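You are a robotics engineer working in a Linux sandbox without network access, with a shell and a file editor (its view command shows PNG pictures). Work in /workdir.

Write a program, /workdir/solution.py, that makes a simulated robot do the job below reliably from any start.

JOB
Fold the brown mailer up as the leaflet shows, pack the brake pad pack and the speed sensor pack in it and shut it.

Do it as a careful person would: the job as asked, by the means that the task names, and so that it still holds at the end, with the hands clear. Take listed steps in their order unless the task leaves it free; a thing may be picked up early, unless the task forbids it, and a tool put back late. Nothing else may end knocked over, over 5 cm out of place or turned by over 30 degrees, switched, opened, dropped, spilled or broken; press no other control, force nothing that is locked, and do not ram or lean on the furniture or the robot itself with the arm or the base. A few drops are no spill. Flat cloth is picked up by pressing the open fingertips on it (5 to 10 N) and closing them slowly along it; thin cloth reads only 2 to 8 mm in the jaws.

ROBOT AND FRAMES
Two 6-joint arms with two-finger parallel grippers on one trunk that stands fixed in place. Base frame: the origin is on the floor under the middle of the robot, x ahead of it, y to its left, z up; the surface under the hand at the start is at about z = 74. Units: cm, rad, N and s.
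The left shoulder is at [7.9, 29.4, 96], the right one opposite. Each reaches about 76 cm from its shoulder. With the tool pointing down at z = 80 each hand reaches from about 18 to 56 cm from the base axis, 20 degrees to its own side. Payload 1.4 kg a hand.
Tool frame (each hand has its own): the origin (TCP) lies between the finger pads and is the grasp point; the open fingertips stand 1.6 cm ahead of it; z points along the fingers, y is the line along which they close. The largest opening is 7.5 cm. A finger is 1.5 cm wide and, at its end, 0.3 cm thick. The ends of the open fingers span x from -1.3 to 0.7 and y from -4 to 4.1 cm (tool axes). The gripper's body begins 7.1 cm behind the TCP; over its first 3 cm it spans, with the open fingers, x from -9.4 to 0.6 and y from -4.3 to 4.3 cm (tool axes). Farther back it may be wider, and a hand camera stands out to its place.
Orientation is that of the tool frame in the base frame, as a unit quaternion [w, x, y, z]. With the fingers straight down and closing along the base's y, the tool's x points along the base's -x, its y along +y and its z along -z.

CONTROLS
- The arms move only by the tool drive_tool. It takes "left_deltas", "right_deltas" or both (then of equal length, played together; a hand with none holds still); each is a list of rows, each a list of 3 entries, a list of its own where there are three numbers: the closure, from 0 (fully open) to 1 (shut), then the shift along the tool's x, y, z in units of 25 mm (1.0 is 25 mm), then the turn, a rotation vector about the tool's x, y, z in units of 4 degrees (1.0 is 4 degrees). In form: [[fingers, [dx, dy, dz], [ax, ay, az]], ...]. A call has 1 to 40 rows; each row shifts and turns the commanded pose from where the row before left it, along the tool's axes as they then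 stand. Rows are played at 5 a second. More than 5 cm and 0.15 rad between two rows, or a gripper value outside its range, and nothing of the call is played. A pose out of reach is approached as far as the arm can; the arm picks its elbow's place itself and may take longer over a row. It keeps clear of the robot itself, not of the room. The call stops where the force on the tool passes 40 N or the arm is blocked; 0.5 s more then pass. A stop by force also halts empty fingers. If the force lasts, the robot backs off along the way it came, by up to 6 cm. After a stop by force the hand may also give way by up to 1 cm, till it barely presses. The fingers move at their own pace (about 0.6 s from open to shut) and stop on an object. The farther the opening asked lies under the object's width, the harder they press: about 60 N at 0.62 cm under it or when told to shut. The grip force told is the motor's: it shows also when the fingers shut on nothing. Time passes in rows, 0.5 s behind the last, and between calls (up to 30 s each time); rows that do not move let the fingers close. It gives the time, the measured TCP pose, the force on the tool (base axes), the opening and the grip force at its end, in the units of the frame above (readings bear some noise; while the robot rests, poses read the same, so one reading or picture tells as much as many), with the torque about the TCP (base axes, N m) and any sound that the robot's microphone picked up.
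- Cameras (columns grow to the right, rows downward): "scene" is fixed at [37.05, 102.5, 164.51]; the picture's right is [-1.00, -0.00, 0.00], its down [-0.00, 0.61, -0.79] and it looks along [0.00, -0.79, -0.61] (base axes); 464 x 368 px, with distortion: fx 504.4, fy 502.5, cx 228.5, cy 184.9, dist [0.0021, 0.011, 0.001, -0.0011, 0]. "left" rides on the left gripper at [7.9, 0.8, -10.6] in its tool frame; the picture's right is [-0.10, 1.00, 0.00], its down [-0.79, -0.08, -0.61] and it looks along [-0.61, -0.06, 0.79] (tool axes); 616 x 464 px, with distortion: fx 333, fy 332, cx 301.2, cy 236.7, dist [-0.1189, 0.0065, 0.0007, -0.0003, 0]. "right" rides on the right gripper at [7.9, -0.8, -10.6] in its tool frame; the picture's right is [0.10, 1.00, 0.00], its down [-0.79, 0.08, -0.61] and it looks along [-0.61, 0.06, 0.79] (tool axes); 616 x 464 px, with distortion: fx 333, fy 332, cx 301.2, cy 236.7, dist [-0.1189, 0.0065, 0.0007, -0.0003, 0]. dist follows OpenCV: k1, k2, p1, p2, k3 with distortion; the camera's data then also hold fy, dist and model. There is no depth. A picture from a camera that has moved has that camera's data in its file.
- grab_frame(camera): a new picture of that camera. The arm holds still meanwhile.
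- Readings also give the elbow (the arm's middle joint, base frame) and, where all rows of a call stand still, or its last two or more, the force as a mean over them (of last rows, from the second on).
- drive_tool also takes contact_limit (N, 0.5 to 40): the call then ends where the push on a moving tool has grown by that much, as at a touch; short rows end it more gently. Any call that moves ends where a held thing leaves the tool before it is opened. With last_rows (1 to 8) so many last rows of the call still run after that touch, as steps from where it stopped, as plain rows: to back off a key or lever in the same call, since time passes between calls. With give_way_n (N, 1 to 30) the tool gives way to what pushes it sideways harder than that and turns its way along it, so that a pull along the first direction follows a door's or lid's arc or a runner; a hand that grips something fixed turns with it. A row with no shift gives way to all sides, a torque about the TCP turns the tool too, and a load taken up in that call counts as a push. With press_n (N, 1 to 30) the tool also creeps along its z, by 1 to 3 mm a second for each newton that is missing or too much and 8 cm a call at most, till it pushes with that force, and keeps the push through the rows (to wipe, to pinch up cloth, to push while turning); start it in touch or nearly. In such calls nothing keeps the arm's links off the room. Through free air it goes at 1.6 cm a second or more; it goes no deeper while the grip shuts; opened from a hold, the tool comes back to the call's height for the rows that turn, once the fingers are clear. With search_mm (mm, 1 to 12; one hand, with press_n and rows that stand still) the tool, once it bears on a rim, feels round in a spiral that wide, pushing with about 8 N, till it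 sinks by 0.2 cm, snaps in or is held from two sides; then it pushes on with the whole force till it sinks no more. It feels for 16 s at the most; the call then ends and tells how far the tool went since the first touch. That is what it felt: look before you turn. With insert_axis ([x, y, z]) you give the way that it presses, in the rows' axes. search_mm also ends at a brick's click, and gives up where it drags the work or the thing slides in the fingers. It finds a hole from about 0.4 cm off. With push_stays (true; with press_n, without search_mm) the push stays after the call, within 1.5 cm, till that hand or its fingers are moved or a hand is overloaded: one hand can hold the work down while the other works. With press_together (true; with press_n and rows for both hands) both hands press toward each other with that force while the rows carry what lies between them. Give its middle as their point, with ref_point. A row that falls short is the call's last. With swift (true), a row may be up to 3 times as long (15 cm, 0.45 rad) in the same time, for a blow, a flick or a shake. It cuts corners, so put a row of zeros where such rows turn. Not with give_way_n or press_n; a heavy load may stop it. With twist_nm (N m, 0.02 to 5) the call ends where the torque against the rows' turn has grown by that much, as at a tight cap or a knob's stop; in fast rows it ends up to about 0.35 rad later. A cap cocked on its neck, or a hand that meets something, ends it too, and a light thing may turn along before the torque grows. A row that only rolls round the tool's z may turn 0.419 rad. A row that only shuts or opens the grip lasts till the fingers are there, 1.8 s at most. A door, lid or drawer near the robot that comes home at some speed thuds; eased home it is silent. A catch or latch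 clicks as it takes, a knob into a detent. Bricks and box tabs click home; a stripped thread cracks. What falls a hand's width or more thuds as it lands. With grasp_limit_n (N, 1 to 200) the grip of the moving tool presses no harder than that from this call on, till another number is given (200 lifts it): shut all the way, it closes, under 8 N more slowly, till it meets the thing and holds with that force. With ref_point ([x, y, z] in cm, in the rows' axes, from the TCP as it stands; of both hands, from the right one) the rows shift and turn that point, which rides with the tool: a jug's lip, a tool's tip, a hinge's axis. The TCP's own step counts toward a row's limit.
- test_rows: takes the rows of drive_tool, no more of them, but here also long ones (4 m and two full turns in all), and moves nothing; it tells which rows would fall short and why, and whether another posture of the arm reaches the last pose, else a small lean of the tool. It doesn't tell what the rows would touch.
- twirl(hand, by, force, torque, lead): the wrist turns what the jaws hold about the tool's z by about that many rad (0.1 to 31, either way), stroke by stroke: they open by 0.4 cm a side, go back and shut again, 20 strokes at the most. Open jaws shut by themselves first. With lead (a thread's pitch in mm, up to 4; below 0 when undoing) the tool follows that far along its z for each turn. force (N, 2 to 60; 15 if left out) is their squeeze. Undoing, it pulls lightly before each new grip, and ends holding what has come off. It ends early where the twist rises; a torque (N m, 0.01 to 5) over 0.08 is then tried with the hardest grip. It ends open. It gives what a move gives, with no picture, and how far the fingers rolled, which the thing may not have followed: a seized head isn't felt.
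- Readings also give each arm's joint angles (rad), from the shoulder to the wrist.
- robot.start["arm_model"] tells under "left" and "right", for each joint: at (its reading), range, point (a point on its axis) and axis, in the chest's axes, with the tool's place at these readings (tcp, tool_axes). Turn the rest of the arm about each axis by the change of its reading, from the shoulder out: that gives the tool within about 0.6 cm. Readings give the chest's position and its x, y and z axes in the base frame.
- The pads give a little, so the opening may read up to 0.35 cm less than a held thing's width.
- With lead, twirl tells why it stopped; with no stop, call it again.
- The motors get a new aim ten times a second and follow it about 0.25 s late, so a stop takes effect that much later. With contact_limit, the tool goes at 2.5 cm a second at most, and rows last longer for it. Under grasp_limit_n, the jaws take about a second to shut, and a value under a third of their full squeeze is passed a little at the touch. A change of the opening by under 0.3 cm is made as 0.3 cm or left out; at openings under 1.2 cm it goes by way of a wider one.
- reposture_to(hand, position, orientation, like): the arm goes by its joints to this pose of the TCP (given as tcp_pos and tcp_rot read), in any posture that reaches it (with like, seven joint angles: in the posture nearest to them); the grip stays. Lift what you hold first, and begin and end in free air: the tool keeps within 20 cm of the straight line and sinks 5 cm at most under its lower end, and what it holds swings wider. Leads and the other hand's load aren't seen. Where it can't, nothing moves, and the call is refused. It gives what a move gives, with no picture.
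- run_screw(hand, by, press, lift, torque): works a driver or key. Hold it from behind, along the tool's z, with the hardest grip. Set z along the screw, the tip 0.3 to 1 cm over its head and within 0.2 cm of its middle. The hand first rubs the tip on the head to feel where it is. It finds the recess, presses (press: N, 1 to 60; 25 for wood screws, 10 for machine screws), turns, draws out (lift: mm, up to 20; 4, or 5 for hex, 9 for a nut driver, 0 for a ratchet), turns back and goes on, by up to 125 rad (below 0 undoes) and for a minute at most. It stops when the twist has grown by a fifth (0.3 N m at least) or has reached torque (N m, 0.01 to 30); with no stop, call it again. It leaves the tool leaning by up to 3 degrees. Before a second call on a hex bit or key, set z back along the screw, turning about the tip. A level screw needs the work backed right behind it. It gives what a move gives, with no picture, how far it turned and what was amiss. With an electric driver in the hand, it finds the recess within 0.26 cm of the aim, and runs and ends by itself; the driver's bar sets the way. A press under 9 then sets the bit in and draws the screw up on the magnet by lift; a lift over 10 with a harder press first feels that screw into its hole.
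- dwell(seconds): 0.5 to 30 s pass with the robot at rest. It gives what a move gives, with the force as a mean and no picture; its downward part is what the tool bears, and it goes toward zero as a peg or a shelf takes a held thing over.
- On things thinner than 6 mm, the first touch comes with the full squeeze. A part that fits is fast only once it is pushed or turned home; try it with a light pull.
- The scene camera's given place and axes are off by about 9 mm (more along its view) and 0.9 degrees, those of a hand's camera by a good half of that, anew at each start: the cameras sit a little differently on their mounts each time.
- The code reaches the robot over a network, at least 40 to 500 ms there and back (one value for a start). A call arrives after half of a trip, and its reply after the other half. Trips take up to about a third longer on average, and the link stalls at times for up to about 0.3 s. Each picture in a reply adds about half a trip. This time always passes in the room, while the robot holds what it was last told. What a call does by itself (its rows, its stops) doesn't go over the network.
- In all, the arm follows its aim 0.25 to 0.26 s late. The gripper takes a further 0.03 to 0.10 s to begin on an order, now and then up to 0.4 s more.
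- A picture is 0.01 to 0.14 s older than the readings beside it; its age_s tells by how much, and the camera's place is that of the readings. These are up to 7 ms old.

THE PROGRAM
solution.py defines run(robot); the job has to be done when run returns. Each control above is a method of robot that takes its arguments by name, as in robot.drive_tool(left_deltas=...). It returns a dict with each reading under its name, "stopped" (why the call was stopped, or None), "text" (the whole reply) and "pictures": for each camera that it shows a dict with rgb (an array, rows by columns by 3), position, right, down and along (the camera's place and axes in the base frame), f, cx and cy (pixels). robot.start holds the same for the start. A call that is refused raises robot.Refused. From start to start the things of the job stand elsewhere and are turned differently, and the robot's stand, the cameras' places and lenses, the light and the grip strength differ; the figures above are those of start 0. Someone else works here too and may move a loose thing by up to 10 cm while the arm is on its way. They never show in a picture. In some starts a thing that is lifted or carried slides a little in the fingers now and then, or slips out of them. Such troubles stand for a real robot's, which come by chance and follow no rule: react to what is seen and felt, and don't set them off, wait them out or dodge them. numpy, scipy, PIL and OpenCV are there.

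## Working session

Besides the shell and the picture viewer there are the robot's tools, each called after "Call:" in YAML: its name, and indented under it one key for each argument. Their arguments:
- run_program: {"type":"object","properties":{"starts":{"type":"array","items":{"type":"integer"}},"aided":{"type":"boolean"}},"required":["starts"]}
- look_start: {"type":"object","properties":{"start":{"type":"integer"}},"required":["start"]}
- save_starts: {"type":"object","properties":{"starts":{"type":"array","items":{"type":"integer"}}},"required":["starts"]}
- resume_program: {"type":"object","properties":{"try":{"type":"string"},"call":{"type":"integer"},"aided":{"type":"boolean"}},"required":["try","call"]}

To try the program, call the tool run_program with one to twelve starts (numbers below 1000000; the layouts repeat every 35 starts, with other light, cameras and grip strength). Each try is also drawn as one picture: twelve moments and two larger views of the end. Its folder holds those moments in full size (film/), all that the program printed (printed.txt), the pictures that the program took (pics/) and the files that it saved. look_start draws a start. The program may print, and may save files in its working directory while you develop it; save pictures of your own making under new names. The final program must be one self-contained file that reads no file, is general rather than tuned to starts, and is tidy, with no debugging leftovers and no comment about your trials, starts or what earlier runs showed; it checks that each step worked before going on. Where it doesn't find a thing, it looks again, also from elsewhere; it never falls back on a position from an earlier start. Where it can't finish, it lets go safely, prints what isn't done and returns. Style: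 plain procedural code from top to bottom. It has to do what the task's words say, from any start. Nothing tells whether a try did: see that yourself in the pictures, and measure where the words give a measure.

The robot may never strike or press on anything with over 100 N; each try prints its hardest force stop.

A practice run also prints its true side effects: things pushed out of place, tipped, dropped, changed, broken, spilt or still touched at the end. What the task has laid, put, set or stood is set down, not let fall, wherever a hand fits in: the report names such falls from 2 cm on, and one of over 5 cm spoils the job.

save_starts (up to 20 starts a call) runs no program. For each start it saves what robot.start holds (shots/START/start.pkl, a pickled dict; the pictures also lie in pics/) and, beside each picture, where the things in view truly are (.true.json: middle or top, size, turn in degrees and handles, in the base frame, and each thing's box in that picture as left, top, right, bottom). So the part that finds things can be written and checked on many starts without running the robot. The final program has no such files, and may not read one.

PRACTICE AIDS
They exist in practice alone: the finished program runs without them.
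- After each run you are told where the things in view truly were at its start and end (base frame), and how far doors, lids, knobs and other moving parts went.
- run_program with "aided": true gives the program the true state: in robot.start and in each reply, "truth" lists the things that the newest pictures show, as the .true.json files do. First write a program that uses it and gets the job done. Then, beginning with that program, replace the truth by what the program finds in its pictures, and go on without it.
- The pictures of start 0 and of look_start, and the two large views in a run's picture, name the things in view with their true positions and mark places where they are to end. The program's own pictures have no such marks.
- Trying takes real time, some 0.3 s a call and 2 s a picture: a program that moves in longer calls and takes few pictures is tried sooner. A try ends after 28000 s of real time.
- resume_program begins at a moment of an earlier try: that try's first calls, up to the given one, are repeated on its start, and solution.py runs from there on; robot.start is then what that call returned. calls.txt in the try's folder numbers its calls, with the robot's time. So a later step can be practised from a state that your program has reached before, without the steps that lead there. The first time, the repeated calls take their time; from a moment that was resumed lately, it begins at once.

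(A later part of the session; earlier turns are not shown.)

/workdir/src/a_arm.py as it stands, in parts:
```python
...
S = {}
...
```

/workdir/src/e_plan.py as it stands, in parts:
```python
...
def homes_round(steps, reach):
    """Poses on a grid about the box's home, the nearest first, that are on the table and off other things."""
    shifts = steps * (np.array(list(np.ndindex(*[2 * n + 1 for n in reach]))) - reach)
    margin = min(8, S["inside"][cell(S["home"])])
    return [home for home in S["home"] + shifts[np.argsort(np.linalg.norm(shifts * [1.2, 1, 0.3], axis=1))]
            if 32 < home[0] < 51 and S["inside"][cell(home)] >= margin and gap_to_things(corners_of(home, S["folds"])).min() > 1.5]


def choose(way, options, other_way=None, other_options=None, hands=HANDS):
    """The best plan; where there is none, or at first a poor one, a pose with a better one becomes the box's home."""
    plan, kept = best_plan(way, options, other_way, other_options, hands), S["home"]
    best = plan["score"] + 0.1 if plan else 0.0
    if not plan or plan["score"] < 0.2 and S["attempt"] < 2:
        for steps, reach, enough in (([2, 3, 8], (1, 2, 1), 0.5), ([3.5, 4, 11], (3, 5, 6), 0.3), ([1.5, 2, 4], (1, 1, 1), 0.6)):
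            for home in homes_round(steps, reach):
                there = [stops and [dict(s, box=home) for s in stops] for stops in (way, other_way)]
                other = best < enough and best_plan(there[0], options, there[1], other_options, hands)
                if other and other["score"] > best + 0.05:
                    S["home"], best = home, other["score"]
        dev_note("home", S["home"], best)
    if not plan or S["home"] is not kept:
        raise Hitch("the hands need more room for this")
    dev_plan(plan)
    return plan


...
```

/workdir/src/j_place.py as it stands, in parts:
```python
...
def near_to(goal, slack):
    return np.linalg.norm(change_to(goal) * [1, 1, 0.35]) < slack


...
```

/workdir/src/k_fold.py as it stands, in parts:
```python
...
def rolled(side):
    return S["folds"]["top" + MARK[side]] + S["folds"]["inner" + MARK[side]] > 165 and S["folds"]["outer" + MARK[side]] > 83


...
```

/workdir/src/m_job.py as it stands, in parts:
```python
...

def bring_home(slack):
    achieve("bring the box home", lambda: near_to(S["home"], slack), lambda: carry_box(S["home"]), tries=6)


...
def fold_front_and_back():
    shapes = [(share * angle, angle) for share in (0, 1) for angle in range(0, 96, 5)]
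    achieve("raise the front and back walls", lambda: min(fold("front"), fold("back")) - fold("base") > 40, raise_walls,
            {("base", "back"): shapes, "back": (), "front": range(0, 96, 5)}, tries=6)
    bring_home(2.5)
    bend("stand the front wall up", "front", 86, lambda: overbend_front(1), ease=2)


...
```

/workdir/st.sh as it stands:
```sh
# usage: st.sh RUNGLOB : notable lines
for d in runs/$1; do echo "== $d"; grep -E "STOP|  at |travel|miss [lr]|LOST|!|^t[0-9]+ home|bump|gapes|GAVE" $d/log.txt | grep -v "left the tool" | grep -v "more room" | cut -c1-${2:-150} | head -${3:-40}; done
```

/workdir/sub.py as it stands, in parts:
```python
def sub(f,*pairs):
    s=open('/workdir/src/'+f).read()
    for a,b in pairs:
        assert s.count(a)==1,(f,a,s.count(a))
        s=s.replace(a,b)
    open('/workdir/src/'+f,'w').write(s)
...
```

```bash
cd /workdir && sed -n '/^def change_to/,/^def passage/p' src/j_place.py; sed -n '/^def over_front/,/^def flap_stop/p' src/k_fold.py | head -110; for s in 72 74 80; do sh st.sh "171_start$s" 170 16; done
```

```text
def change_to(goal):
    return np.r_[goal[:2] - S["box"][:2], wrap(goal[2] - S["box"][2])]


def near_to(goal, slack):
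    return np.linalg.norm(change_to(goal) * [1, 1, 0.35]) < slack


def passage(change, count, pivot=(0, 0, 0)):
def over_front(front, height, **more):
    return riding("front", [0, FRONT_GRIP[1] - height, MID], {"front": front}, grip=("front",), sway=0.0, **more)


def gripping_front(height=0.0):
    front = S["folds"]["front"]
    return [over_front(front, height + 6, opening=4), over_front(front, height, opening=4, exact=0.15), over_front(front, height, rows=4, pause=0.2)]


def carry_box(goal):
    """Takes the front wall and slides the mailer toward a pose, as far as one grip allows."""
    release()
    front, high = S["folds"]["front"], 1.0 * rolled(-1)
    options = shifted(grips([0, 1], range(-60, 61, 10)), [(x, 0, 0, abs(x) / 30) for x in (-4, 0, 4)])
    plans = []
    for share in (1, 0.7, 0.5, 0.3):
        poses = passage(share * change_to(goal), 7)
        way = [over_front(front, high + 0.3, box=pose) for pose in poses[1:]] + [over_front(front, high, box=poses[-1], exact=0.15)]
        way += [over_front(front, high, box=poses[-1], opening=4, pause=0.2), over_front(front, high + 6, box=poses[-1], opening=4)]
        plan = best_plan(gripping_front(high) + way, options)
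        plans += [(min(plan["score"], 0.3) + share / 5, plan, way)] if plan else []
    if not plans:
        raise Hitch("no hand reaches the front wall")
    _, plan, way = max(plans, key=lambda entry: entry[0])
    dev_plan(plan)
    follow(plan, gripping_front(high))
    S["box"] = way[-1]["box"]
    go(plan, way)


def pushing(name, spot, angle, force=0.0, **more):
    """The stop of a closed fingertip on a panel's outer face."""
    s = riding(name, np.r_[spot, -0.35], {name: angle})
    return stop(s["tip"], force=force * s["R"][:, 2], folds={name: angle}, touch=(name,), **dict(dict(step=1.2), **more))


def overbend_front(side):
    """A fingertip presses the front wall far over, so that it springs back upright."""
    now, spot, out = S["folds"]["front"], [5.0 * side, -9.9], np.array([0, -1.0, 0])
    first, lead = pushing("front", spot, now)["tip"], {"front": max(now, 70)}
    way = [stop(first + 5 * out + 3 * UP, folds=lead), stop(first + 1.2 * out, folds=lead, touch=("front",))]
    way += [pushing("front", spot, a, f, step=0.8, exact=0.3, mend=2.5) for a, f in ((80, 0.5), (100, 1.5), (118, 2.5), (134, 3.5))]
    way += [pushing("front", spot, 150, 5, step=0.8, exact=0.2, mend=2.5), pushing("front", spot, 150, 5, pause=2)]
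    way += [pushing("front", spot, a) for a in (135, 115, 98, 84)]
    way.append(stop(way[-1]["tip"] + 5 * out + 2 * UP, folds={"front": 85}))
    spots = [(side * x, y, 0, abs(x - 12) / 30) for x in (8, 12, 14, 17) for y in (0, 3.5)]
    under = [dict(s, under=["base"] + [panel + mark for panel in ("outer", "top", "inner") for mark in "+-"]) for s in way]
    plan = choose([dict(s, sway=0.0) for s in way], pokes(-out, range(-60, 61, 20), (25, 35, 45, 55), 40), holding_way(under), holds(spots))
    press(plan["other"], 22)
    follow(plan, way)
    S["folds"].update({"front": 85, "front ear+": -8, "front ear-": -8})
    let_go(plan["other"]["hand"])


# ---------------------------------------------------------------- the ears and the side walls

UPRIGHT = 88.0


def hold_stop(front=UPRIGHT, down=12.0, **more):
    return over_front(front, 0, force=-down * UP, **more)


def release():
    """The hand that holds the front wall lets it spring back gently and goes away."""
    hold = S.pop("hold", None)
    if hold:
        rest = hold["rest"]
        go(hold, [hold_stop(rest + 2, 0), over_front(rest + 2, 0, opening=4, pause=0.2), over_front(rest, 6, opening=4)])
        S["folds"]["front"] = rest
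    withdraw()


def while_held(way, options, side):
    """Plans a way for one hand while the other holds the front wall upright, and has it take that hold."""
    hold, holding = S.get("hold"), [dict(hold_stop(), folds=s.get("folds", {})) for s in way]
    plan = hold and best_plan(way, options, holding, [(hold["axes"], 0, hold["shift"])], hands=[OTHER[hold["hand"]]])
    if plan and plan["score"] > 0.15:
        dev_plan(plan)
        return plan
    release()
    rest = S["folds"]["front"]
    choices = shifted(grips([0, 1], range(-40, 41, 10), -25 * side), [(-side * x, 0, 0, (6 - x) / 20) for x in (6, 3)])
    plan = choose(way, options, holding + gripping_front(), choices)
    follow(plan["other"], gripping_front() + [hold_stop(rest), hold_stop()])
    S["hold"] = dict(plan["other"], rest=rest)
    S["folds"]["front"] = UPRIGHT
    return plan


def fold_ear(name):
    """A fingertip pushes an ear round into the box, so far that it springs back square."""
    side, end = (1 if "+" in name else -1), (1 if "back" in name else -1)
    now, spot = S["folds"][name], [12.6 * side, end * (8.5 + np.clip((65 - S["folds"][name.split()[0]]) / 18, 0, 1.2))]

    def at(angle, force=0.0, **more):
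        s = pushing(name, spot, angle, force * (0.3 + angle / 230))
        return dict(s, R=turn("z", -side * end * 0.25 * (angle - 90)), **more)

    behind, away = at(now - 38, folds={}, touch=()), np.array([side, 0.4 * end, 0.7])
    way = [dict(behind, tip=behind["tip"] + d * away) for d in (6, 3, 0)] + [at(a, 2.2 + 0.4 * end) for a in np.linspace(now + 10, 160 + 4 * end, 7)]
    way[3]["grip"] = way[4]["grip"] = (name,)
    way[-1]["pause"] = 2.0
    way += [at(125), at(100), at(78, folds={name: 90})]
    way.append(dict(way[-1], tip=way[-1]["tip"] + [5 * side, 0, 4]))
    follow(while_held(way, pokes([-side, 0], range(-50, 51, 10), (25, 35, 45, 55), 40, 15), side), way)
    S["folds"][name] = 90


def flap_stop(side, x, z, tilt, opening, angles, push=(0, 0), **more):
== runs/171_start72
t308 STOP row 23 (right hand): the force on the tool passed its limit at 40 N (the readin 
t308   at right [40.2 -1.3 87.4] [ 0.1  4.8 13.4] q [ 0.7  0.5  1.5  0.7 -0.  -0.3] F [2.9 2.2 3. ] want [ -2.1   4.  -14.8] eadings are from after the stop); the command
t885 ! lock a side wall: the right hand was held up
t1486 gapes []
t1626 gapes [-2.1 -1.8]
== runs/171_start74
t126 STOP  ['oached as far as the arm can: row 10 (row 10: the arm would meet the other arm; short by 0.6 cm and 0.017 rad)']
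t126   at right [ 60.1 -28.7  74.3] [-17.8   0.2   0.3] q [ 0.1  1.1  1.   0.7 -0.   1. ] F [ 2.8 -0.4 10.7] want [ 0.  0. -7.] 
t126 ! turn the blank: the right hand was held up
t127 STOP  ['proached as far as the arm can: row 1 (row 1: the arm would meet the other arm; short by 0.9 cm and 0.052 rad)']
t127   at right [ 60.2 -28.7  74.3] [-18.    0.2   0.3] q [ 0.1  1.1  1.   0.7 -0.   1. ] F [ 2.8 -0.9 10.1] want [0. 0. 0.] 
t1169  obs484 r 0.39 LOST [ 43.9  -6.3 -93.7] err[-1.1 -0.4 -2.7] inner+=104/60 top-=2/5 top+=76/53 fe+=94/89 outer+=87/51 
t1169 ! lock a side wall: the mailer is not where it was
t1506 ! pack the speed sensor pack: the pack has slipped out
t1516  pack speed LOST ([32.1, -57.9, 74.8], -93.0)
t1844 gapes []
t1999 gapes [1.6 1.5]
t2087 gapes [-3.7 -3.9]
== runs/171_start80
t323 STOP row 23 (left hand): the force on the tool passed its limit at 40 N (the reading 
t323   at left [40.4  1.2 74.9] [3.1 7.9 0.9] q [-0.4  0.9  1.6  0.5 -0.5  0.8] F [1.8 0.3 0.7] want [  0.   0. -20.] adings are from after the stop); the commanded pose 
t974 ! pack the brake pad pack: the pack has slipped out
t984  pack brake LOST ([38.7, 41.7, 74.8], 22.0)
t1040 ! pack the brake pad pack: the pack has moved
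t1079 ! pack the brake pad pack: the pack has slipped out
t1090  pack brake LOST ([38.4, 41.4, 74.8], 28.0)
t1460 gapes []
t1590 gapes [-3.4 -2. ]
```

```bash
cd /workdir && awk '{t=substr($1,2)+0} t>=60 && t<=160' runs/171_start74/log.txt | cut -c1-170; echo; awk '{t=substr($1,2)+0} t>=900 && t<=1520' runs/171_start74/log.txt | cut -c1-190; echo; awk '{t=substr($1,2)+0} t>=820 && t<=1000' runs/171_start72/log.txt | cut -c1-190
```

```text
t65  pack brake (array([61.6, -5.2, 74. ]), -7, np.float64(1.7), np.float64(0.09)) ([61.9, -4.9, 74.8], -6.0)
t97  pack brake (array([ 19. , -66.5,  74.1]), 110, np.float64(1.7), np.float64(0.1)) ([20.0, -65.4, 74.8], -69.0)
t104  obs58 lr 0.89  [ 43.8 -20.6 152.8] err[-1.3 -0.4 -0.4]  
t104 MARK set the brake pad pack aside call 58
t104 plan left 1.00 [12.  0.  0.] tilt15 az180 | [-18.   0.   0.] tilt15 az-150
t114  obs61 lr 0.86  [ 44.2 -20.5 152.9] err[-0.9 -0.2 -0.2]  
t121  obs64 lr 0.90  [ 44.3 -20.4 152.9] err[-0.8 -0.1 -0.2]  
t126 STOP  ['oached as far as the arm can: row 10 (row 10: the arm would meet the other arm; short by 0.6 cm and 0.017 rad)']
t126   at right [ 60.1 -28.7  74.3] [-17.8   0.2   0.3] q [ 0.1  1.1  1.   0.7 -0.   1. ] F [ 2.8 -0.4 10.7] want [ 0.  0. -7.] 
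t126 ! turn the blank: the right hand was held up
t127 STOP  ['proached as far as the arm can: row 1 (row 1: the arm would meet the other arm; short by 0.9 cm and 0.052 rad)']
t127   at right [ 60.2 -28.7  74.3] [-18.    0.2   0.3] q [ 0.1  1.1  1.   0.7 -0.   1. ] F [ 2.8 -0.9 10.1] want [0. 0. 0.] 
t148  obs74 lr 0.89  [ 43.7 -20.3 153.4] err[-1.  -0.3 -0.1]  
t148 MARK turn the blank call 74
t148 plan left 1.00 [12.  0.  0.] tilt15 az180 | [-18.   0.   0.] tilt15 az-150
t159  obs77 lr 0.86  [ 43.9 -20.3 153.5] err[-0.8 -0.2 -0.1]  

t912 plan right 0.93 [0.  0.5 0. ] tilt40 az90 | [0. 0. 0.] tilt90 az-40
t919  obs363 lr 0.89  [ 41.9  -4.  -91.6] err[-1.1 -0.2 -0.3] top-=1/5 
t935  obs371 r 0.88  [ 41.7  -3.2 -92.1] err[-0.5 -0.2 -0.4] top-=1/5 
t985 STOP row 5 (right hand): the held thing left the tool 
t1102  obs453 lr 0.94  [ 41.   -2.2 -91.5] err[-1.3 -0.3 -0.1] top-=1/5 fe+=95/90 inner+=99/107 
t1102 MARK lock a side wall call 453
t1102 plan left 1.00 [0. 0. 0.] tilt90 az90 
t1114  obs456 lr 0.90  [ 41.   -2.1 -91.7] err[-1.3 -0.3 -0.4] fe+=94/90 top+=75/70 inner+=100/107 
t1142  obs472 lr 0.77  [ 43.8  -6.4 -93.4] err[-1.1 -0.3  0.3] top+=75/53 inner+=102/60 outer+=88/51 fe+=94/89 top-=1/5 
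t1142 MARK bring the box home call 472
t1142 plan right 1.00 [0.  0.5 0. ] tilt40 az90 | [0. 0. 0.] tilt90 az-40
t1150  obs475 lr 0.79  [ 43.9  -6.3 -93.7] err[-1.  -0.3 -0. ] top-=2/5 inner+=104/60 fe+=94/89 
t1169  obs484 r 0.39 LOST [ 43.9  -6.3 -93.7] err[-1.1 -0.4 -2.7] inner+=104/60 top-=2/5 top+=76/53 fe+=94/89 outer+=87/51 
t1169 ! lock a side wall: the mailer is not where it was
t1193  obs494 lr 0.92  [ 43.8  -6.2 -90.7] err[-1.1 -0.3  0.2] fe+=93/89 
t1193 MARK lock a side wall call 494
t1193 plan right 1.00 [0. 0. 0.] tilt40 az90 | [0. 0. 0.] tilt90 az-40
t1202  obs497 lr 0.90  [ 43.9  -6.2 -90.9] err[-1.1 -0.3 -0.1] inner+=57/60 
t1217  obs504 r 0.91  [ 44.1  -6.2 -90.2] err[-1.  -0.4 -0.7] top+=56/53 inner+=56/60 
t1285 HEARD click, click
t1310  obs552 lr 0.95  [ 43.7  -5.6 -90.3] err[-1.1 -0.3 -0. ] top+=58/80 inner+=116/99 be+=83/90 
t1310 MARK lock a side wall call 552
t1310 plan left 0.90 [0.  0.5 0. ] tilt40 az90 | [0. 0. 0.] tilt30 az90
t1322  obs555 lr 0.85  [ 44.1  -5.6 -90.3] err[-0.7 -0.3 -0. ]  
t1334  obs560 l 0.87  [ 44.4  -5.8 -90.3] err[-0.1 -0.7  0. ]  
t1384 STOP row 5 (left hand): the held thing left the tool 
t1393 STOP row 4 (left hand): the held thing left the tool 
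t1393 HEARD click, click
t1422  obs610 lr 0.95  [ 43.5  -6.3 -89.3] err[-1.  -0.3 -0. ] top-=62/84 fe-=94/90 
t1422 MARK lock a side wall call 610
t1422 DONE fold_sides front=89 back=90 lid=3 fe+=90 be+=90 wing+=2 outer+=90 top+=82 inner+=98 fe-=90 be-=90 wing-=2 outer-=90 top-=82 inner-=98
t1422 MARK fold_sides call 610
t1422 plan right 0.49 [ 0. -1.  0.] tilt32 az90 
t1429  pack brake (array([ 19.1, -65.9,  73.9]), 111, np.float64(1.7), np.float64(0.13)) ([20.0, -65.4, 74.8], -69.0)
t1452  obs623 rl 0.86  [ 43.9  -6.2 -89.6] err[-0.6 -0.3 -0.3]  
t1452 slid [-0.1  0.  -0.1] {'at': array([43.7, -3.3, 82.6]), 'yaw': np.float64(0.11997807511821308), 'size': array([7.5, 4.8, 1.7]), 'miss': np.float64(0.05179060520953905)}
t1472  pack brake (array([44.1, -3.2, 73.9]), -1, np.float64(1.7), np.float64(0.32)) ([44.9, -3.0, 75.1], 0.0)
t1472  obs635 lr 0.92  [ 43.8  -6.3 -89.5] err[-0.7 -0.3 -0.2]  
t1472 MARK pack the brake pad pack call 635
t1472 plan right 0.89 [ 0. -1.  0.] tilt30 az90 
t1481  pack speed (array([ 30.9, -60.1,  73.9]), 84, np.float64(1.7), np.float64(0.14)) ([31.7, -59.2, 74.8], -96.0)
t1493 STOP row 6 (right hand): the held thing left the tool 
t1503  obs649 rl 0.88  [ 43.9  -6.2 -89.1] err[-0.6 -0.3  0.2]  
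t1503 slid [0. 0. 0.] {'miss': 99}
t1506 ! pack the speed sensor pack: the pack has slipped out
t1516  obs656 lr 0.91  [ 43.7  -6.2 -89.4] err[-0.8 -0.3 -0.1]  
t1516 MARK pack the speed sensor pack call 656
t1516  pack speed LOST ([32.1, -57.9, 74.8], -93.0)

t822  obs370 lr 0.93  [ 39.2   0.5 -88.9] err[-0.2 -0.2 -0.4]  
t835  obs376 r 0.83  [ 39.1   0.9 -88.9] err[ 0.3 -0.1 -0.8]  
t878 STOP row 4 (right hand): the held thing left the tool 
t883 STOP row 3 (right hand): the held thing left the tool 
t885 STOP row 2 (right hand): the held thing left the tool 
t885 ! lock a side wall: the right hand was held up
t907  obs423 lr 0.90  [ 38.5   1.7 -91.9] err[-0.2 -0.1 -0.3] top+=63/70 be+=84/90 
t907 MARK lock a side wall call 423
t907 plan left 1.00 [0. 0. 0.] tilt90 az90 
t918  obs426 lr 0.92  [ 38.3   1.8 -91.8] err[-0.4  0.  -0.2] top+=65/70 be+=83/90 
t943  obs440 lr 0.98  [ 41.1  -0.1 -90.2] err[-0.1 -0.1 -0.1] top+=62/70 inner+=110/106 be+=83/90 
t943 MARK bring the box home call 440
t943 plan right 0.58 [0.  0.5 0. ] tilt45 az90 | [0. 0. 0.] tilt90 az-40
t952  obs443 lr 0.93  [ 41.1  -0.1 -90.5] err[-0.1 -0.2 -0.4] top+=66/70 
t970  obs452 r 0.83  [ 41.4  -0.4 -90.3] err[ 0.1 -0.5 -0.3] outer-=41/35 top+=66/70 inner+=109/105 be+=84/90 
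t984 STOP row 4 (right hand): the held thing left the tool 
t990 STOP row 5 (right hand): the held thing left the tool 
t996 HEARD click, click
```

```bash
cd /workdir && python3 - <<'E'
exec(open('/workdir/sub.py').read())
sub('e_plan.py',('''    return [home for home in S["home"] + shifts[np.argsort(np.linalg.norm(shifts * [1.2, 1, 0.3], axis=1))]
            if 32 < home[0] < 51 and S["inside"]''','''    return [home for home in S["home"] + shifts[np.argsort(np.linalg.norm(shifts * [1.2, 1, 0.3], axis=1))] if not near_to(home, 1.0)
            and 32 < home[0] < 51 and S["inside"]'''),
('''    if not plan or S["home"] is not kept:
        raise''','''    if not plan or S["home"] is not kept:
        S["cramped"] = True
        raise'''),
('''    """Poses on a grid about the box's home, the nearest first, that are on the table and off other things."""''','''    """Other poses on a grid about the box's home, the nearest first, that are on the table and off other things."""'''))
sub('m_job.py',('''def bring_home(slack):
''','''def bring_home(slack):
    slack = 1.0 if S.pop("cramped", False) else slack
'''),('''        bring_home(2.5)
        lift_flap''','''        bring_home(5.0 if rolled(side) else 2.5)
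        lift_flap'''))
E
grep -n "choose(" src/*.py | cut -c1-140; cat src/i_packs.py
```

```text
src/e_plan.py:173:def choose(way, options, other_way=None, other_options=None, hands=HANDS):
src/i_packs.py:113:    plan = choose(way, pokes([1, 0], range(0, 360, 30), (0, 20, 35, 50), 0))
src/k_fold.py:137:    plan = choose([dict(s, sway=0.0) for s in way], pokes(-out, range(-60, 61, 20), (25, 35, 45, 55), 40), holding_way(und
src/k_fold.py:173:    plan = choose(way, options, holding + gripping_front(), choices)
src/k_fold.py:278:    plan = choose([dict(s, folds=dict(s["folds"], back=max(back, 88))) for s in way], options, held[-1:] * len(way) + reac
src/l_lid.py:14:    plan = choose([dict(s, box=home) for s in way], options, [held] * len(way) + reach, choices, hands=[OTHER[holder]])
src/l_lid.py:70:    follow(choose(way, shifted(straddles([0, 1, 0], [0]), [(x, 0, 0, abs(x) / 30) for x in range(-8, 9, 2)])), way)
src/l_lid.py:118:    plan = pinned or choose(way, options)
src/l_lid.py:173:    follow(choose(way, pokes([0, 1], (-60, -30, 0, 30, 60), (0, 15, 30), 10)), way)


# ---------------------------------------------------------------- the packs

def at_pack(x, y, yaw, height, **more):
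    """The stop of a hand over a pack that lies, in the mailer's frame, with its length along a heading."""
    return stop([x, y, 0.45 + height], turn("z", yaw - 90), sway=0.03, **more)


def pose_in_mailer(pack):
    return np.r_[to_mailer(pack["at"])[:2], pack["yaw"] - S["box"][2]]


def find_pack(name):
    """Makes sure that a pack's place is known, by looking from here or else from elsewhere."""
    if name in S["packs"] or seek_pack(name, [look(hand) for hand in HANDS]) or note_pack(name, views_round(2)):
        return
    if not any(seek_pack(name, look_round(headings)) for headings in SWEEPS):
        raise Hitch("the %s is not to be seen" % name)


def taking_way(name, pose, height):
    width, more = S["packs"][name]["size"][1], dict(grip=(name,), touch=("base",))
    gape = min(width + 2.6, JAW)
    return [at_pack(*pose, 7, opening=gape), at_pack(*pose, 2.6, opening=gape, exact=0.25, **more),
            at_pack(*pose, 0.1, opening=gape, step=0.4, pause=0.2, near=1.1, **more), at_pack(*pose, 0.1, opening=width - 0.55, rows=4, pause=0.2, **more),
            at_pack(*pose, height, opening=width - 0.55, **more)]


def putting_way(name, pose, floor, height):
    width, more = S["packs"][name]["size"][1], dict(grip=(name,), touch=("base",))
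    way = [at_pack(*pose, z, opening=width - 0.55, exact=0.25, **more) for z in (height, floor + 1.1)]
    way[1]["near"] = 1.2
    way.append(at_pack(*pose, floor, opening=width - 0.55, step=0.4, **more))
    return way + [at_pack(*pose, z, opening=width + 0.9, **more) for z in (floor, floor + 1, max(height, 8))]


def between(a, b):
    """Some stops on the straight way from one stop to another."""
    return [dict(a, tip=a["tip"] + t * (b["tip"] - a["tip"]), R=a["R"] @ spin(t * unspin(a["R"].T @ b["R"]))) for t in (0.25, 0.5, 0.75)]


def plan_carry(name, goals, height, least=0.15):
    """How a hand takes a pack to the first of some goals (x, y, heading, floor) that it can: (plan, turn, goal), or None."""
    start, options = pose_in_mailer(S["packs"][name]), shifted(straddles([1, 0, 0], np.arange(-45, 46, 2.5)), [(0, -1, 0, 0)])
    takes = [(half, taking_way(name, start + [0, 0, half], height)) for half in (0, 180)]
    takes = [(half, way) for half, way in takes if any(rate(hand, way, options, 1) for hand in HANDS)]
    for goal in goals if takes else []:
        plans = [(best_plan(way + between(way[-1], put[0]) * (height < 5) + put, options), half, goal)
                 for half, way in takes for put in [putting_way(name, goal[:3], goal[3], height)]]
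        plans = [plan for plan in plans if plan[0] and plan[0]["score"] > least]
        if plans:
            return max(plans, key=lambda plan: plan[0]["score"] - plan[0]["cost"])


def carry_pack(name, plan, half, goal, height):
    """Takes a pack, as it is seen from above it, and sets it down, as it is seen in the hand."""
    hand, expected = plan["hand"], pose_in_mailer(S["packs"][name]) + [0, 0, half]
    dev_plan(plan)
    travel(hand, in_room(plan, taking_way(name, expected, height))[0])
    if not note_pack(name, [look(hand)]):
        raise Hitch("the pack is not where it was")
    change = pose_in_mailer(S["packs"][name]) - expected
    change[2] = wrap(2 * change[2]) / 2
    if np.abs(change * [1, 1, 0.2]).max() > 3:
        raise Hitch("the pack has moved")
    take, put = taking_way(name, expected + change, height), putting_way(name, goal[:3], goal[3], height)
    del S["packs"][name]
    go(plan, take[1:-1])
    if abs(S[hand]["opening"] - take[-1]["opening"] - 0.4) > 0.7 or S[hand]["squeeze"] < 8:
        raise Hitch("the fingers did not close on the pack")
    S[hand]["load"] = 3.5
    go(plan, take[-1:])
    if height > 5:
        travel(hand, in_room(plan, put)[0])
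        view = look(hand)
        track([view, look(OTHER[hand])])
        tip = pose_of(hand)[0]
        sight = sight_pack(name, developed(view), tip[2] - 0.55, True)
        slid = to_mailer(sight["at"]) - to_mailer(tip) + plan["shift"] + [0, 0, 0.55] if sight["miss"] < 0.5 else np.zeros(3)
        slid[1] -= np.clip(slid[1], -0.3, 0.4)
        dev_note("slid", slid, sight)
        put = [dict(s, tip=s["tip"] - np.clip(slid, [0, -3, -1], [0, 3, 0])) for s in put]
    go(plan, put[:1])
    if S[hand]["squeeze"] < 8:
        raise Hitch("the pack has slipped out")
    go(plan, put[1:3])
    S[hand]["load"] = 0.0
    go(plan, [dict(put[3], rows=3)] + put[4:])


def sliding_way(name, toward, aside=0.0):
    """A fingertip, pressing on a pack so far from its middle, slides it by a step in the mailer's frame."""
    pack = S["packs"][name]
    end, more = turn("z", pose_in_mailer(pack)[2])[:, 0], dict(grip=(name,), sway=0.03, folds={})
    top = to_mailer(pack["at"]) + pack["size"][2] * UP + aside * end * np.sign(end @ toward)
    return [stop(top + 6 * UP, **more), stop(top + UP, exact=0.3, **more), stop(top, step=0.3, **more), stop(top, force=-5 * UP, **more),
            stop(top + toward, force=3 * unit(toward) - 5 * UP, step=0.8, **more), stop(top + toward, **more), stop(top + toward + 6 * UP, **more)]


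def from_shoulder(places):
    """The level lines to some places from the nearer shoulder."""
    return places[:, :2] - np.c_[6 + 0 * places[:, 0], 30 * np.sign(places[:, 1])]


def draw_nearer(name):
    """Slides a pack that no hand can take toward where one can."""
    at = S["packs"][name]["at"]
    places = at + 11 * turn("z", np.arange(0, 360, 15)[:, None])[..., 0]
    room = np.min([S["inside"][cell(places)], S["apart"][cell(places)], gap_to_chest(places)], 0)
    cost = np.abs(np.linalg.norm(from_shoulder(places), axis=1) - 34) + 2 * np.maximum(10 - room, 0)
    way = sliding_way(name, (places[cost.argmin()] - at) @ box_frame(S["box"])[1], 1.5)
    plan = choose(way, pokes([1, 0], range(0, 360, 30), (0, 20, 35, 50), 0))
    del S["packs"][name]
    travel(plan["hand"], in_room(plan, way)[0])
    go(plan, way[1:])


def in_the_way(places):
    """Whether packs at some places would be in the way of the mailer or the hands."""
    return np.min([np.linalg.norm(places[..., :2] - middle, axis=-1) for middle in S["needed"]], 0) < 31


def park(name):
    """Sets a pack aside, where it is out of the way and easy to take again."""
    find_pack(name)
    places, goals = GRID[::3, ::3].reshape(-1, 3), []
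    reach = from_shoulder(places)
    cost = np.linalg.norm(places - S["packs"][name]["at"], axis=1) / 4 + np.abs(np.linalg.norm(reach, axis=1) - 36)
    fine = (S["inside"][cell(places)] > 7) & (S["apart"][cell(places)] > 7) & ~in_the_way(places) & (cost < 45) & (places[:, 0] > 8)
    for other, pack in S["packs"].items():
        fine &= (other == name) | (np.linalg.norm(places - pack["at"], axis=1) > 13)
    for shift in ((2.5, 0, 0), (-2.5, 0, 0), (0, 2.5, 0), (0, -2.5, 0)):
        fine &= ~in_the_way(places + shift)
    for k in [k for k in np.argsort(cost) if fine[k]][:60:2]:
        goals.append(np.r_[to_mailer(places[k])[:2], np.degrees(np.arctan2(reach[k, 1], reach[k, 0])) - S["box"][2], 0.0])
    carry = plan_carry(name, goals, 2.8, 0.55) or plan_carry(name, goals, 2.8)
    if carry:
        carry_pack(name, *carry, 2.8)
    else:
        draw_nearer(name)
    find_pack(name)


def in_box(name):
    return name in S["packs"] and (np.abs(to_mailer(S["packs"][name]["at"])) < [7, 3.2, 2.6]).all()


def stowed(name):
    """Whether a pack lies in the box and leaves room for the tuck behind the front wall."""
    return in_box(name) and to_mailer(S["packs"][name]["at"])[1] - PACKS[name][0] / 2 > -5.0


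def push_back(name):
    """Slides a pack in the box away from the front wall, while the other hand holds the box."""
    x, y, _ = to_mailer(S["packs"][name]["at"])
    way = sliding_way(name, np.array([0, 0.6 - y, 0]), (0, -1, 1)[S["attempt"] % 3])
    del S["packs"][name]
    plan, _ = steady_across(1 if x > 0 else -1, way, pokes([0, 1], range(-90, 91, 15), (0, 10, 20, 30, 40), 15, 15))
    follow(plan, way)
    let_go(plan["other"]["hand"], 3.5)


def put_in(name, side):
    """Lays a pack in one half of the box."""
    find_pack(name)
    if stowed(name):
        return
    if in_box(name):
        push_back(name)
    else:
        carry = plan_carry(name, [np.array([2.95 * side, 0.5, 90, 0.3])], 9)
        if not carry:
            return park(name) if near_to(S["home"], 1.5) else carry_box(S["home"])
        carry_pack(name, *carry, 9)
    withdraw()
    find_pack(name)
```

```bash
cd /workdir; ls; ls old; wc -l src/*; cat mk.sh; cat final.py; cat exp_full.py
```

```text
cal0.pkl
cal10.pkl
cal_off.py
err0.pkl
err0.py
err1.py
exp.py
exp_a.py
exp_full.py
exp_lift.py
exp_palm.py
exp_probe.py
final.py
fit0.py
gapes.pkl
hs.py
hs2.py
kin.py
kp.py
last.sh
lg.sh
lib0.py
maps
mapv.py
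mk.sh
mos.py
ob.py
off.py
old
ov.py
ov2.py
pics
pr.sh
runs
shots
sm.py
solution.py
src
st.sh
start0
sub.py
sv.py
t.py
t2.py
t3.py
t4.py
t5.py
t6.py
t7.py
t8.py
t9.py
tips0.py
tips1.py
top.py
tr.py
trc.py
v
final_140.py
final_last.py
src_066
src_070
src_125
src_134
src_136
src_140
src_144
src_158
src_166
src_171
   368 src/a_arm.py
   140 src/d_model.py
   266 src/e_plan.py
   365 src/f_cam.py
   144 src/g_hands.py
   173 src/h_find.py
   177 src/i_packs.py
   119 src/j_place.py
   306 src/k_fold.py
   174 src/l_lid.py
   115 src/m_job.py
   133 src/x_dev.py
  2480 total
cd /workdir; cat src/[a-w]_*.py src/x_dev.py ${1:-exp.py} > solution.py
import glob,re,subprocess
s=''.join(open(f).read() for f in sorted(glob.glob('/workdir/src/[a-w]_*.py')))
s=s.replace(" or S.get('verbose',0)>1","")
s=re.sub(r'(?m)^ *dev_\w+\(.*\)\n','',s)
s=re.sub(r'\n{4,}','\n\n\n',s)
assert 'dev_' not in s and 'verbose' not in s
compile(s,'solution.py','exec')
open('/workdir/solution.py','w').write(s)
open('/workdir/old/final_last.py','w').write(s)
print(len(s.split('\n')),'lines')
def run(robot):
    begin(robot); stages(0); wait(10); peek('end',('left','right'))
```

```bash
cd /workdir; cp -r src old/src_172; python3 final.py; cat src/j_place.py src/m_job.py
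```

```text
2325 lines


# ---------------------------------------------------------------- where the mailer is folded

def corners_of(box, folds):
    R, t = placed(box, folds)
    return np.concatenate([np.c_[panel["corners"], 0 * panel["limits"]] @ R[k].T + t[k] for k, panel in enumerate(PANELS.values())])


def cleared(box):
    """A pose of the mailer, shifted as far as it takes to keep it off other things."""
    for _ in range(12):
        corners = corners_of(box, S["folds"])
        gaps = gap_to_things(corners)
        if gaps.min() > 1.5:
            break
        box = box + np.r_[unit(box[:2] - corners[gaps.argmin(), :2]), 0]
    return box


def change_to(goal):
    return np.r_[goal[:2] - S["box"][:2], wrap(goal[2] - S["box"][2])]


def near_to(goal, slack):
    return np.linalg.norm(change_to(goal) * [1, 1, 0.35]) < slack


def passage(change, count, pivot=(0, 0, 0)):
    """The mailer's poses on its way through a change of place and heading, turning about a point of its own."""
    def swing(heading):
        return np.r_[(turn("z", heading) @ pivot)[:2], 0]

    start = S["box"]
    first, last = start + swing(start[2]), start + change + swing(start[2] + change[2])
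    poses = [first + (last - first) * t for t in np.linspace(0, 1, count)]
    return [start] + [cleared(pose - swing(pose[2])) for pose in poses[1:]]


def room_for_walls(box):
    """How much room the hands have to raise the first walls of the blank at a pose: 1 is ample, 0 none."""
    kept = S["box"], S["packs"]
    S["box"], S["packs"] = box, {}
    plans = plan_walls()
    S["box"], S["packs"] = kept
    return min(plan["score"] for plan in plans) if plans else 0.0


MIDDLE = np.array([0, 6.0, 0])


def choose_places():
    """Picks the pose for the blank's first folds and the place for all the rest, and notes the room that these need."""
    places = GRID[(GRID[..., 0] > 37) & (GRID[..., 0] < 52) & (np.abs(GRID[..., 1]) < 25)][:, :2]
    inside, apart = S["inside"][cell(places)], S["apart"][cell(places)]
    middle = 20 * (int(hemmed_in("right")) - hemmed_in("left"))
    cost = np.abs(places[:, 0] - 41.5) / 2 + (places[:, 1] - middle) ** 2 / 25 + np.maximum(12 - inside, 0) ** 2 / 6 + np.maximum(17 - apart, 0) / 2
    S["home"], trials = np.r_[places[cost.argmin()], 0.6 * (places[cost.argmin(), 1] - middle) - 90], []
    for (x, y), room in zip(places, inside):
        for side in (1, -1) if x % 2 == y % 2 == 0 else ():
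            box = np.array([x, y, 90 + 58 * side + 1.15 * y])
            crowded = max(2.5 - gap_to_things(corners_of(box, FLAT)).min(), 0) + max(15 - room, 0)
            effort = np.abs(change_to(box) * [0.05, 0.05, 0.02]).sum() + np.linalg.norm(box[:2] - S["home"][:2]) / 5
            trials.append((crowded + effort + max(6 - side * y, 0) / 3, *box))
    best = 0.3
    for _, *box in sorted(trials)[:40:2]:
        room = room_for_walls(np.array(box)) if best < 0.85 else 0
        if room > best + 0.05:
            best, S["first"] = room, np.array(box)
    if "first" not in S:
        raise Hitch("could not find room to fold the mailer")
    middles = [pose[:2] + (turn("z", pose[2]) @ MIDDLE)[:2] for pose in passage(change_to(S["first"]), 9, MIDDLE)]
    S["needed"] = middles[2:] + [S["home"][:2] + [0, y] for y in (-3, 3, middle / 2)]


SPOTS = np.array([(x * side, y, 0) for x, y in ((18, 0), (12, 0), (11, 8), (11, -8), (5, -8), (4, 3), (9, 17), (4, 24), (3, 14)) for side in (1, -1)], float)


def plan_drag(poses):
    """Where two fingertips press on the blank to take it through some poses; or None."""
    places = np.array([origin + SPOTS @ B.T for origin, B in map(box_frame, poses)])
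    lying = np.min([gap for _, gap in gaps_to_card(SPOTS, S["folds"])], 0) < 0.6
    borne, options = lying & (S["inside"][cell(places)].min(0) > 2.5), []
    across = places[..., 1].mean(0) - places[:, borne, 1].mean()
    for hand in HANDS:
        options.append(holds([(*spot, abs(SIDE[hand] * y - 13) / 40) for spot, y in zip(SPOTS[borne], across[borne]) if SIDE[hand] * y > 4], (0, 15, 28)))
    way = [stop([0, 0, 0.3], force=-7 * UP, box=pose, touch=ALL) for pose in poses]
    plan = all(options) and best_plan(way, options[0], way, options[1], hands=["left"])
    return plan if plan and plan["score"] > 0.2 else None


def drag_blank(goal):
    """Two fingertips press on the blank and slide it toward a pose, as far as they can in one stroke."""
    change = change_to(goal)
    shares = [(shift, min(turning, 75 / max(abs(change[2]), 1))) for shift in (1, 0.6, 0.3, 0) for turning in (1, 0.6, 0.3, 0.15, 0)]
    for shift, turning in sorted(shares, key=lambda s: np.abs(change * [1 - s[0], 1 - s[0], 0.3 - 0.3 * s[1]]).sum())[:-1]:
        poses = passage(change * [shift, shift, turning], 6, MIDDLE)
        plan = plan_drag(poses)
        if plan:
            break
    else:
        raise Hitch("the hands cannot both reach the blank")
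    dev_plan(plan)
    plans, aims = sorted((plan, plan["other"]), key=lambda plan: -gap_to_other(plan)), {}
    for plan in plans:
        approach(plan, stop([0, 0, 5]))
    for plan in plans:
        go(plan, [stop([0, 0, 1.2]), stop([0, 0, 0.3], step=0.3), stop([0, 0, 0.3], force=-7 * UP)])
    rows = int(np.abs(change * [shift, shift, 0.3 * turning]).sum() / 5) + 2
    for plan in plans:
        way = in_room(plan, [stop([0, 0, 0.3], box=pose, rows=rows) for pose in poses])
        for before, after in zip(way[:-1], way[1:]):
            step = after["tip"] - before["tip"]
            after["force"] = np.r_[4.2 * step / (np.linalg.norm(step) + 0.2) - 7 * UP, 0, 0, 0]
        aims[plan["hand"]] = against_friction(plan["hand"], route_through(plan["hand"], way[1:]))
    play(aims)
    S["box"] = poses[-1]
    for hand in HANDS:
        let_go(hand)


# ---------------------------------------------------------------- the job

def fold(name):
    return S["folds"][name]


def bring_home(slack):
    slack = 1.0 if S.pop("cramped", False) else slack
    achieve("bring the box home", lambda: near_to(S["home"], slack), lambda: carry_box(S["home"]), tries=6)


def bend(what, name, least, step, most=130, ease=0):
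    """Works on one crease until it rests at some least angle, which is eased with each attempt."""
    def from_home():
        if S["attempt"]:
            bring_home(1.0)
        step()

    achieve(what, lambda: fold(name) >= least - ease * S["attempt"], from_home, {name: range(0, most + 1, 5)}, tries=5)


def lay_out():
    survey()
    choose_places()
    dev_note("places", S["first"], S["home"])
    withdraw()
    for name in PACKS:
        achieve("set the %s aside" % name, lambda: name in S["packs"] and not in_the_way(S["packs"][name]["at"]), lambda: park(name))
    achieve("turn the blank", lambda: near_to(S["first"], 4) and room_for_walls(S["box"]) > 0.4, lambda: drag_blank(S["first"]), tries=10)
    track(views_round(5))


def fold_front_and_back():
    shapes = [(share * angle, angle) for share in (0, 1) for angle in range(0, 96, 5)]
    achieve("raise the front and back walls", lambda: min(fold("front"), fold("back")) - fold("base") > 40, raise_walls,
            {("base", "back"): shapes, "back": (), "front": range(0, 96, 5)}, tries=6)
    bring_home(2.5)
    bend("stand the front wall up", "front", 86, lambda: overbend_front(1), ease=2)


def fold_ears():
    bring_home(3.5)
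    for name in ("back ear+", "front ear+", "back ear-", "front ear-"):
        bend("fold the " + name[:-1], name, 78, lambda: fold_ear(name))


def lift_flap(side, least):
    bend("raise a side wall", "outer" + MARK[side], least, lambda: raise_side(side), 90)


def lock_side(side):
    def step():
        bring_home(5.0 if rolled(side) else 2.5)
        lift_flap(side, 30)
        roll_side(side)

    flap = tuple(name + MARK[side] for name in ("outer", "top", "inner"))
    shapes = [(90, 82, 98), (90, 70, 108)] + [(a, b, c) for a in (40, 55, 70, 85) for b in (5, 25, 45, 65) for c in (5, 25, 45, 65)]
    S["clicks"] = 0
    achieve("lock a side wall", lambda: S["clicks"] and rolled(side), step,
            {flap: shapes, **{name: () for name in flap}, "back": range(50, 95, 5), "wing" + MARK[side]: range(0, 80, 8)}, tries=6)
    fix({**dict(zip(flap, shapes[0])), "front ear" + MARK[side]: 90, "back ear" + MARK[side]: 90, "front": 89, "back": 90, "base": 0})


def fold_sides():
    for side in (-1, 1):
        lift_flap(side, 33)
    for side in (1, -1):
        lock_side(side)


def pack_both():
    for name, side in ((BRAKE, -1), (SENSOR, 1)):
        achieve("pack the " + name, lambda: stowed(name), lambda: put_in(name, side), tries=6)
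        S["packs"].pop(name)


def fold_lid():
    bend("crease the tuck", "tuck", 25, crease_tuck)
    bend("fold the tuck", "tuck", 50, palm_tuck)
    for side in (-1, 1):
        bend("fold a wing", "wing" + MARK[side], 84, lambda: fold_wing(side))


def shut_lid():
    def step():
        if fold("lid") > 72:
            return press_lid()
        if fold("lid") < 25:
            bring_home(2.0)
        swing_lid()

    shapes = [(lid, tuck) for lid in range(0, 66, 8) for tuck in (65, 80)] + [(lid, 178 - lid) for lid in range(70, 92, 3)]
    achieve("shut the lid", lid_is_shut, step, {("lid", "tuck"): shapes, "lid": (), "tuck": ()}, tries=6)


STAGES = (lay_out, fold_front_and_back, fold_ears, fold_sides, pack_both, fold_lid, shut_lid)


def run(robot):
    set_up(robot)
    left = list(STAGES)
    try:
        while left:
            left[0]()
            left.pop(0)
    except (Hitch, robot.Refused) as hitch:
        print("Stopped: %s. Not done: %s." % (hitch, ", ".join(stage.__name__.replace("_", " ") for stage in left)))
    for ending in (hands_off, withdraw) if left else (withdraw,):
        try:
            ending()
        except (Hitch, robot.Refused) as hitch:
            print("While taking the hands away: %s." % hitch)
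```

```bash
cd /workdir; sh mk.sh exp_full.py; python3 -c "import ast;ast.parse(open('solution.py').read())"
```

```text
(no output)
```

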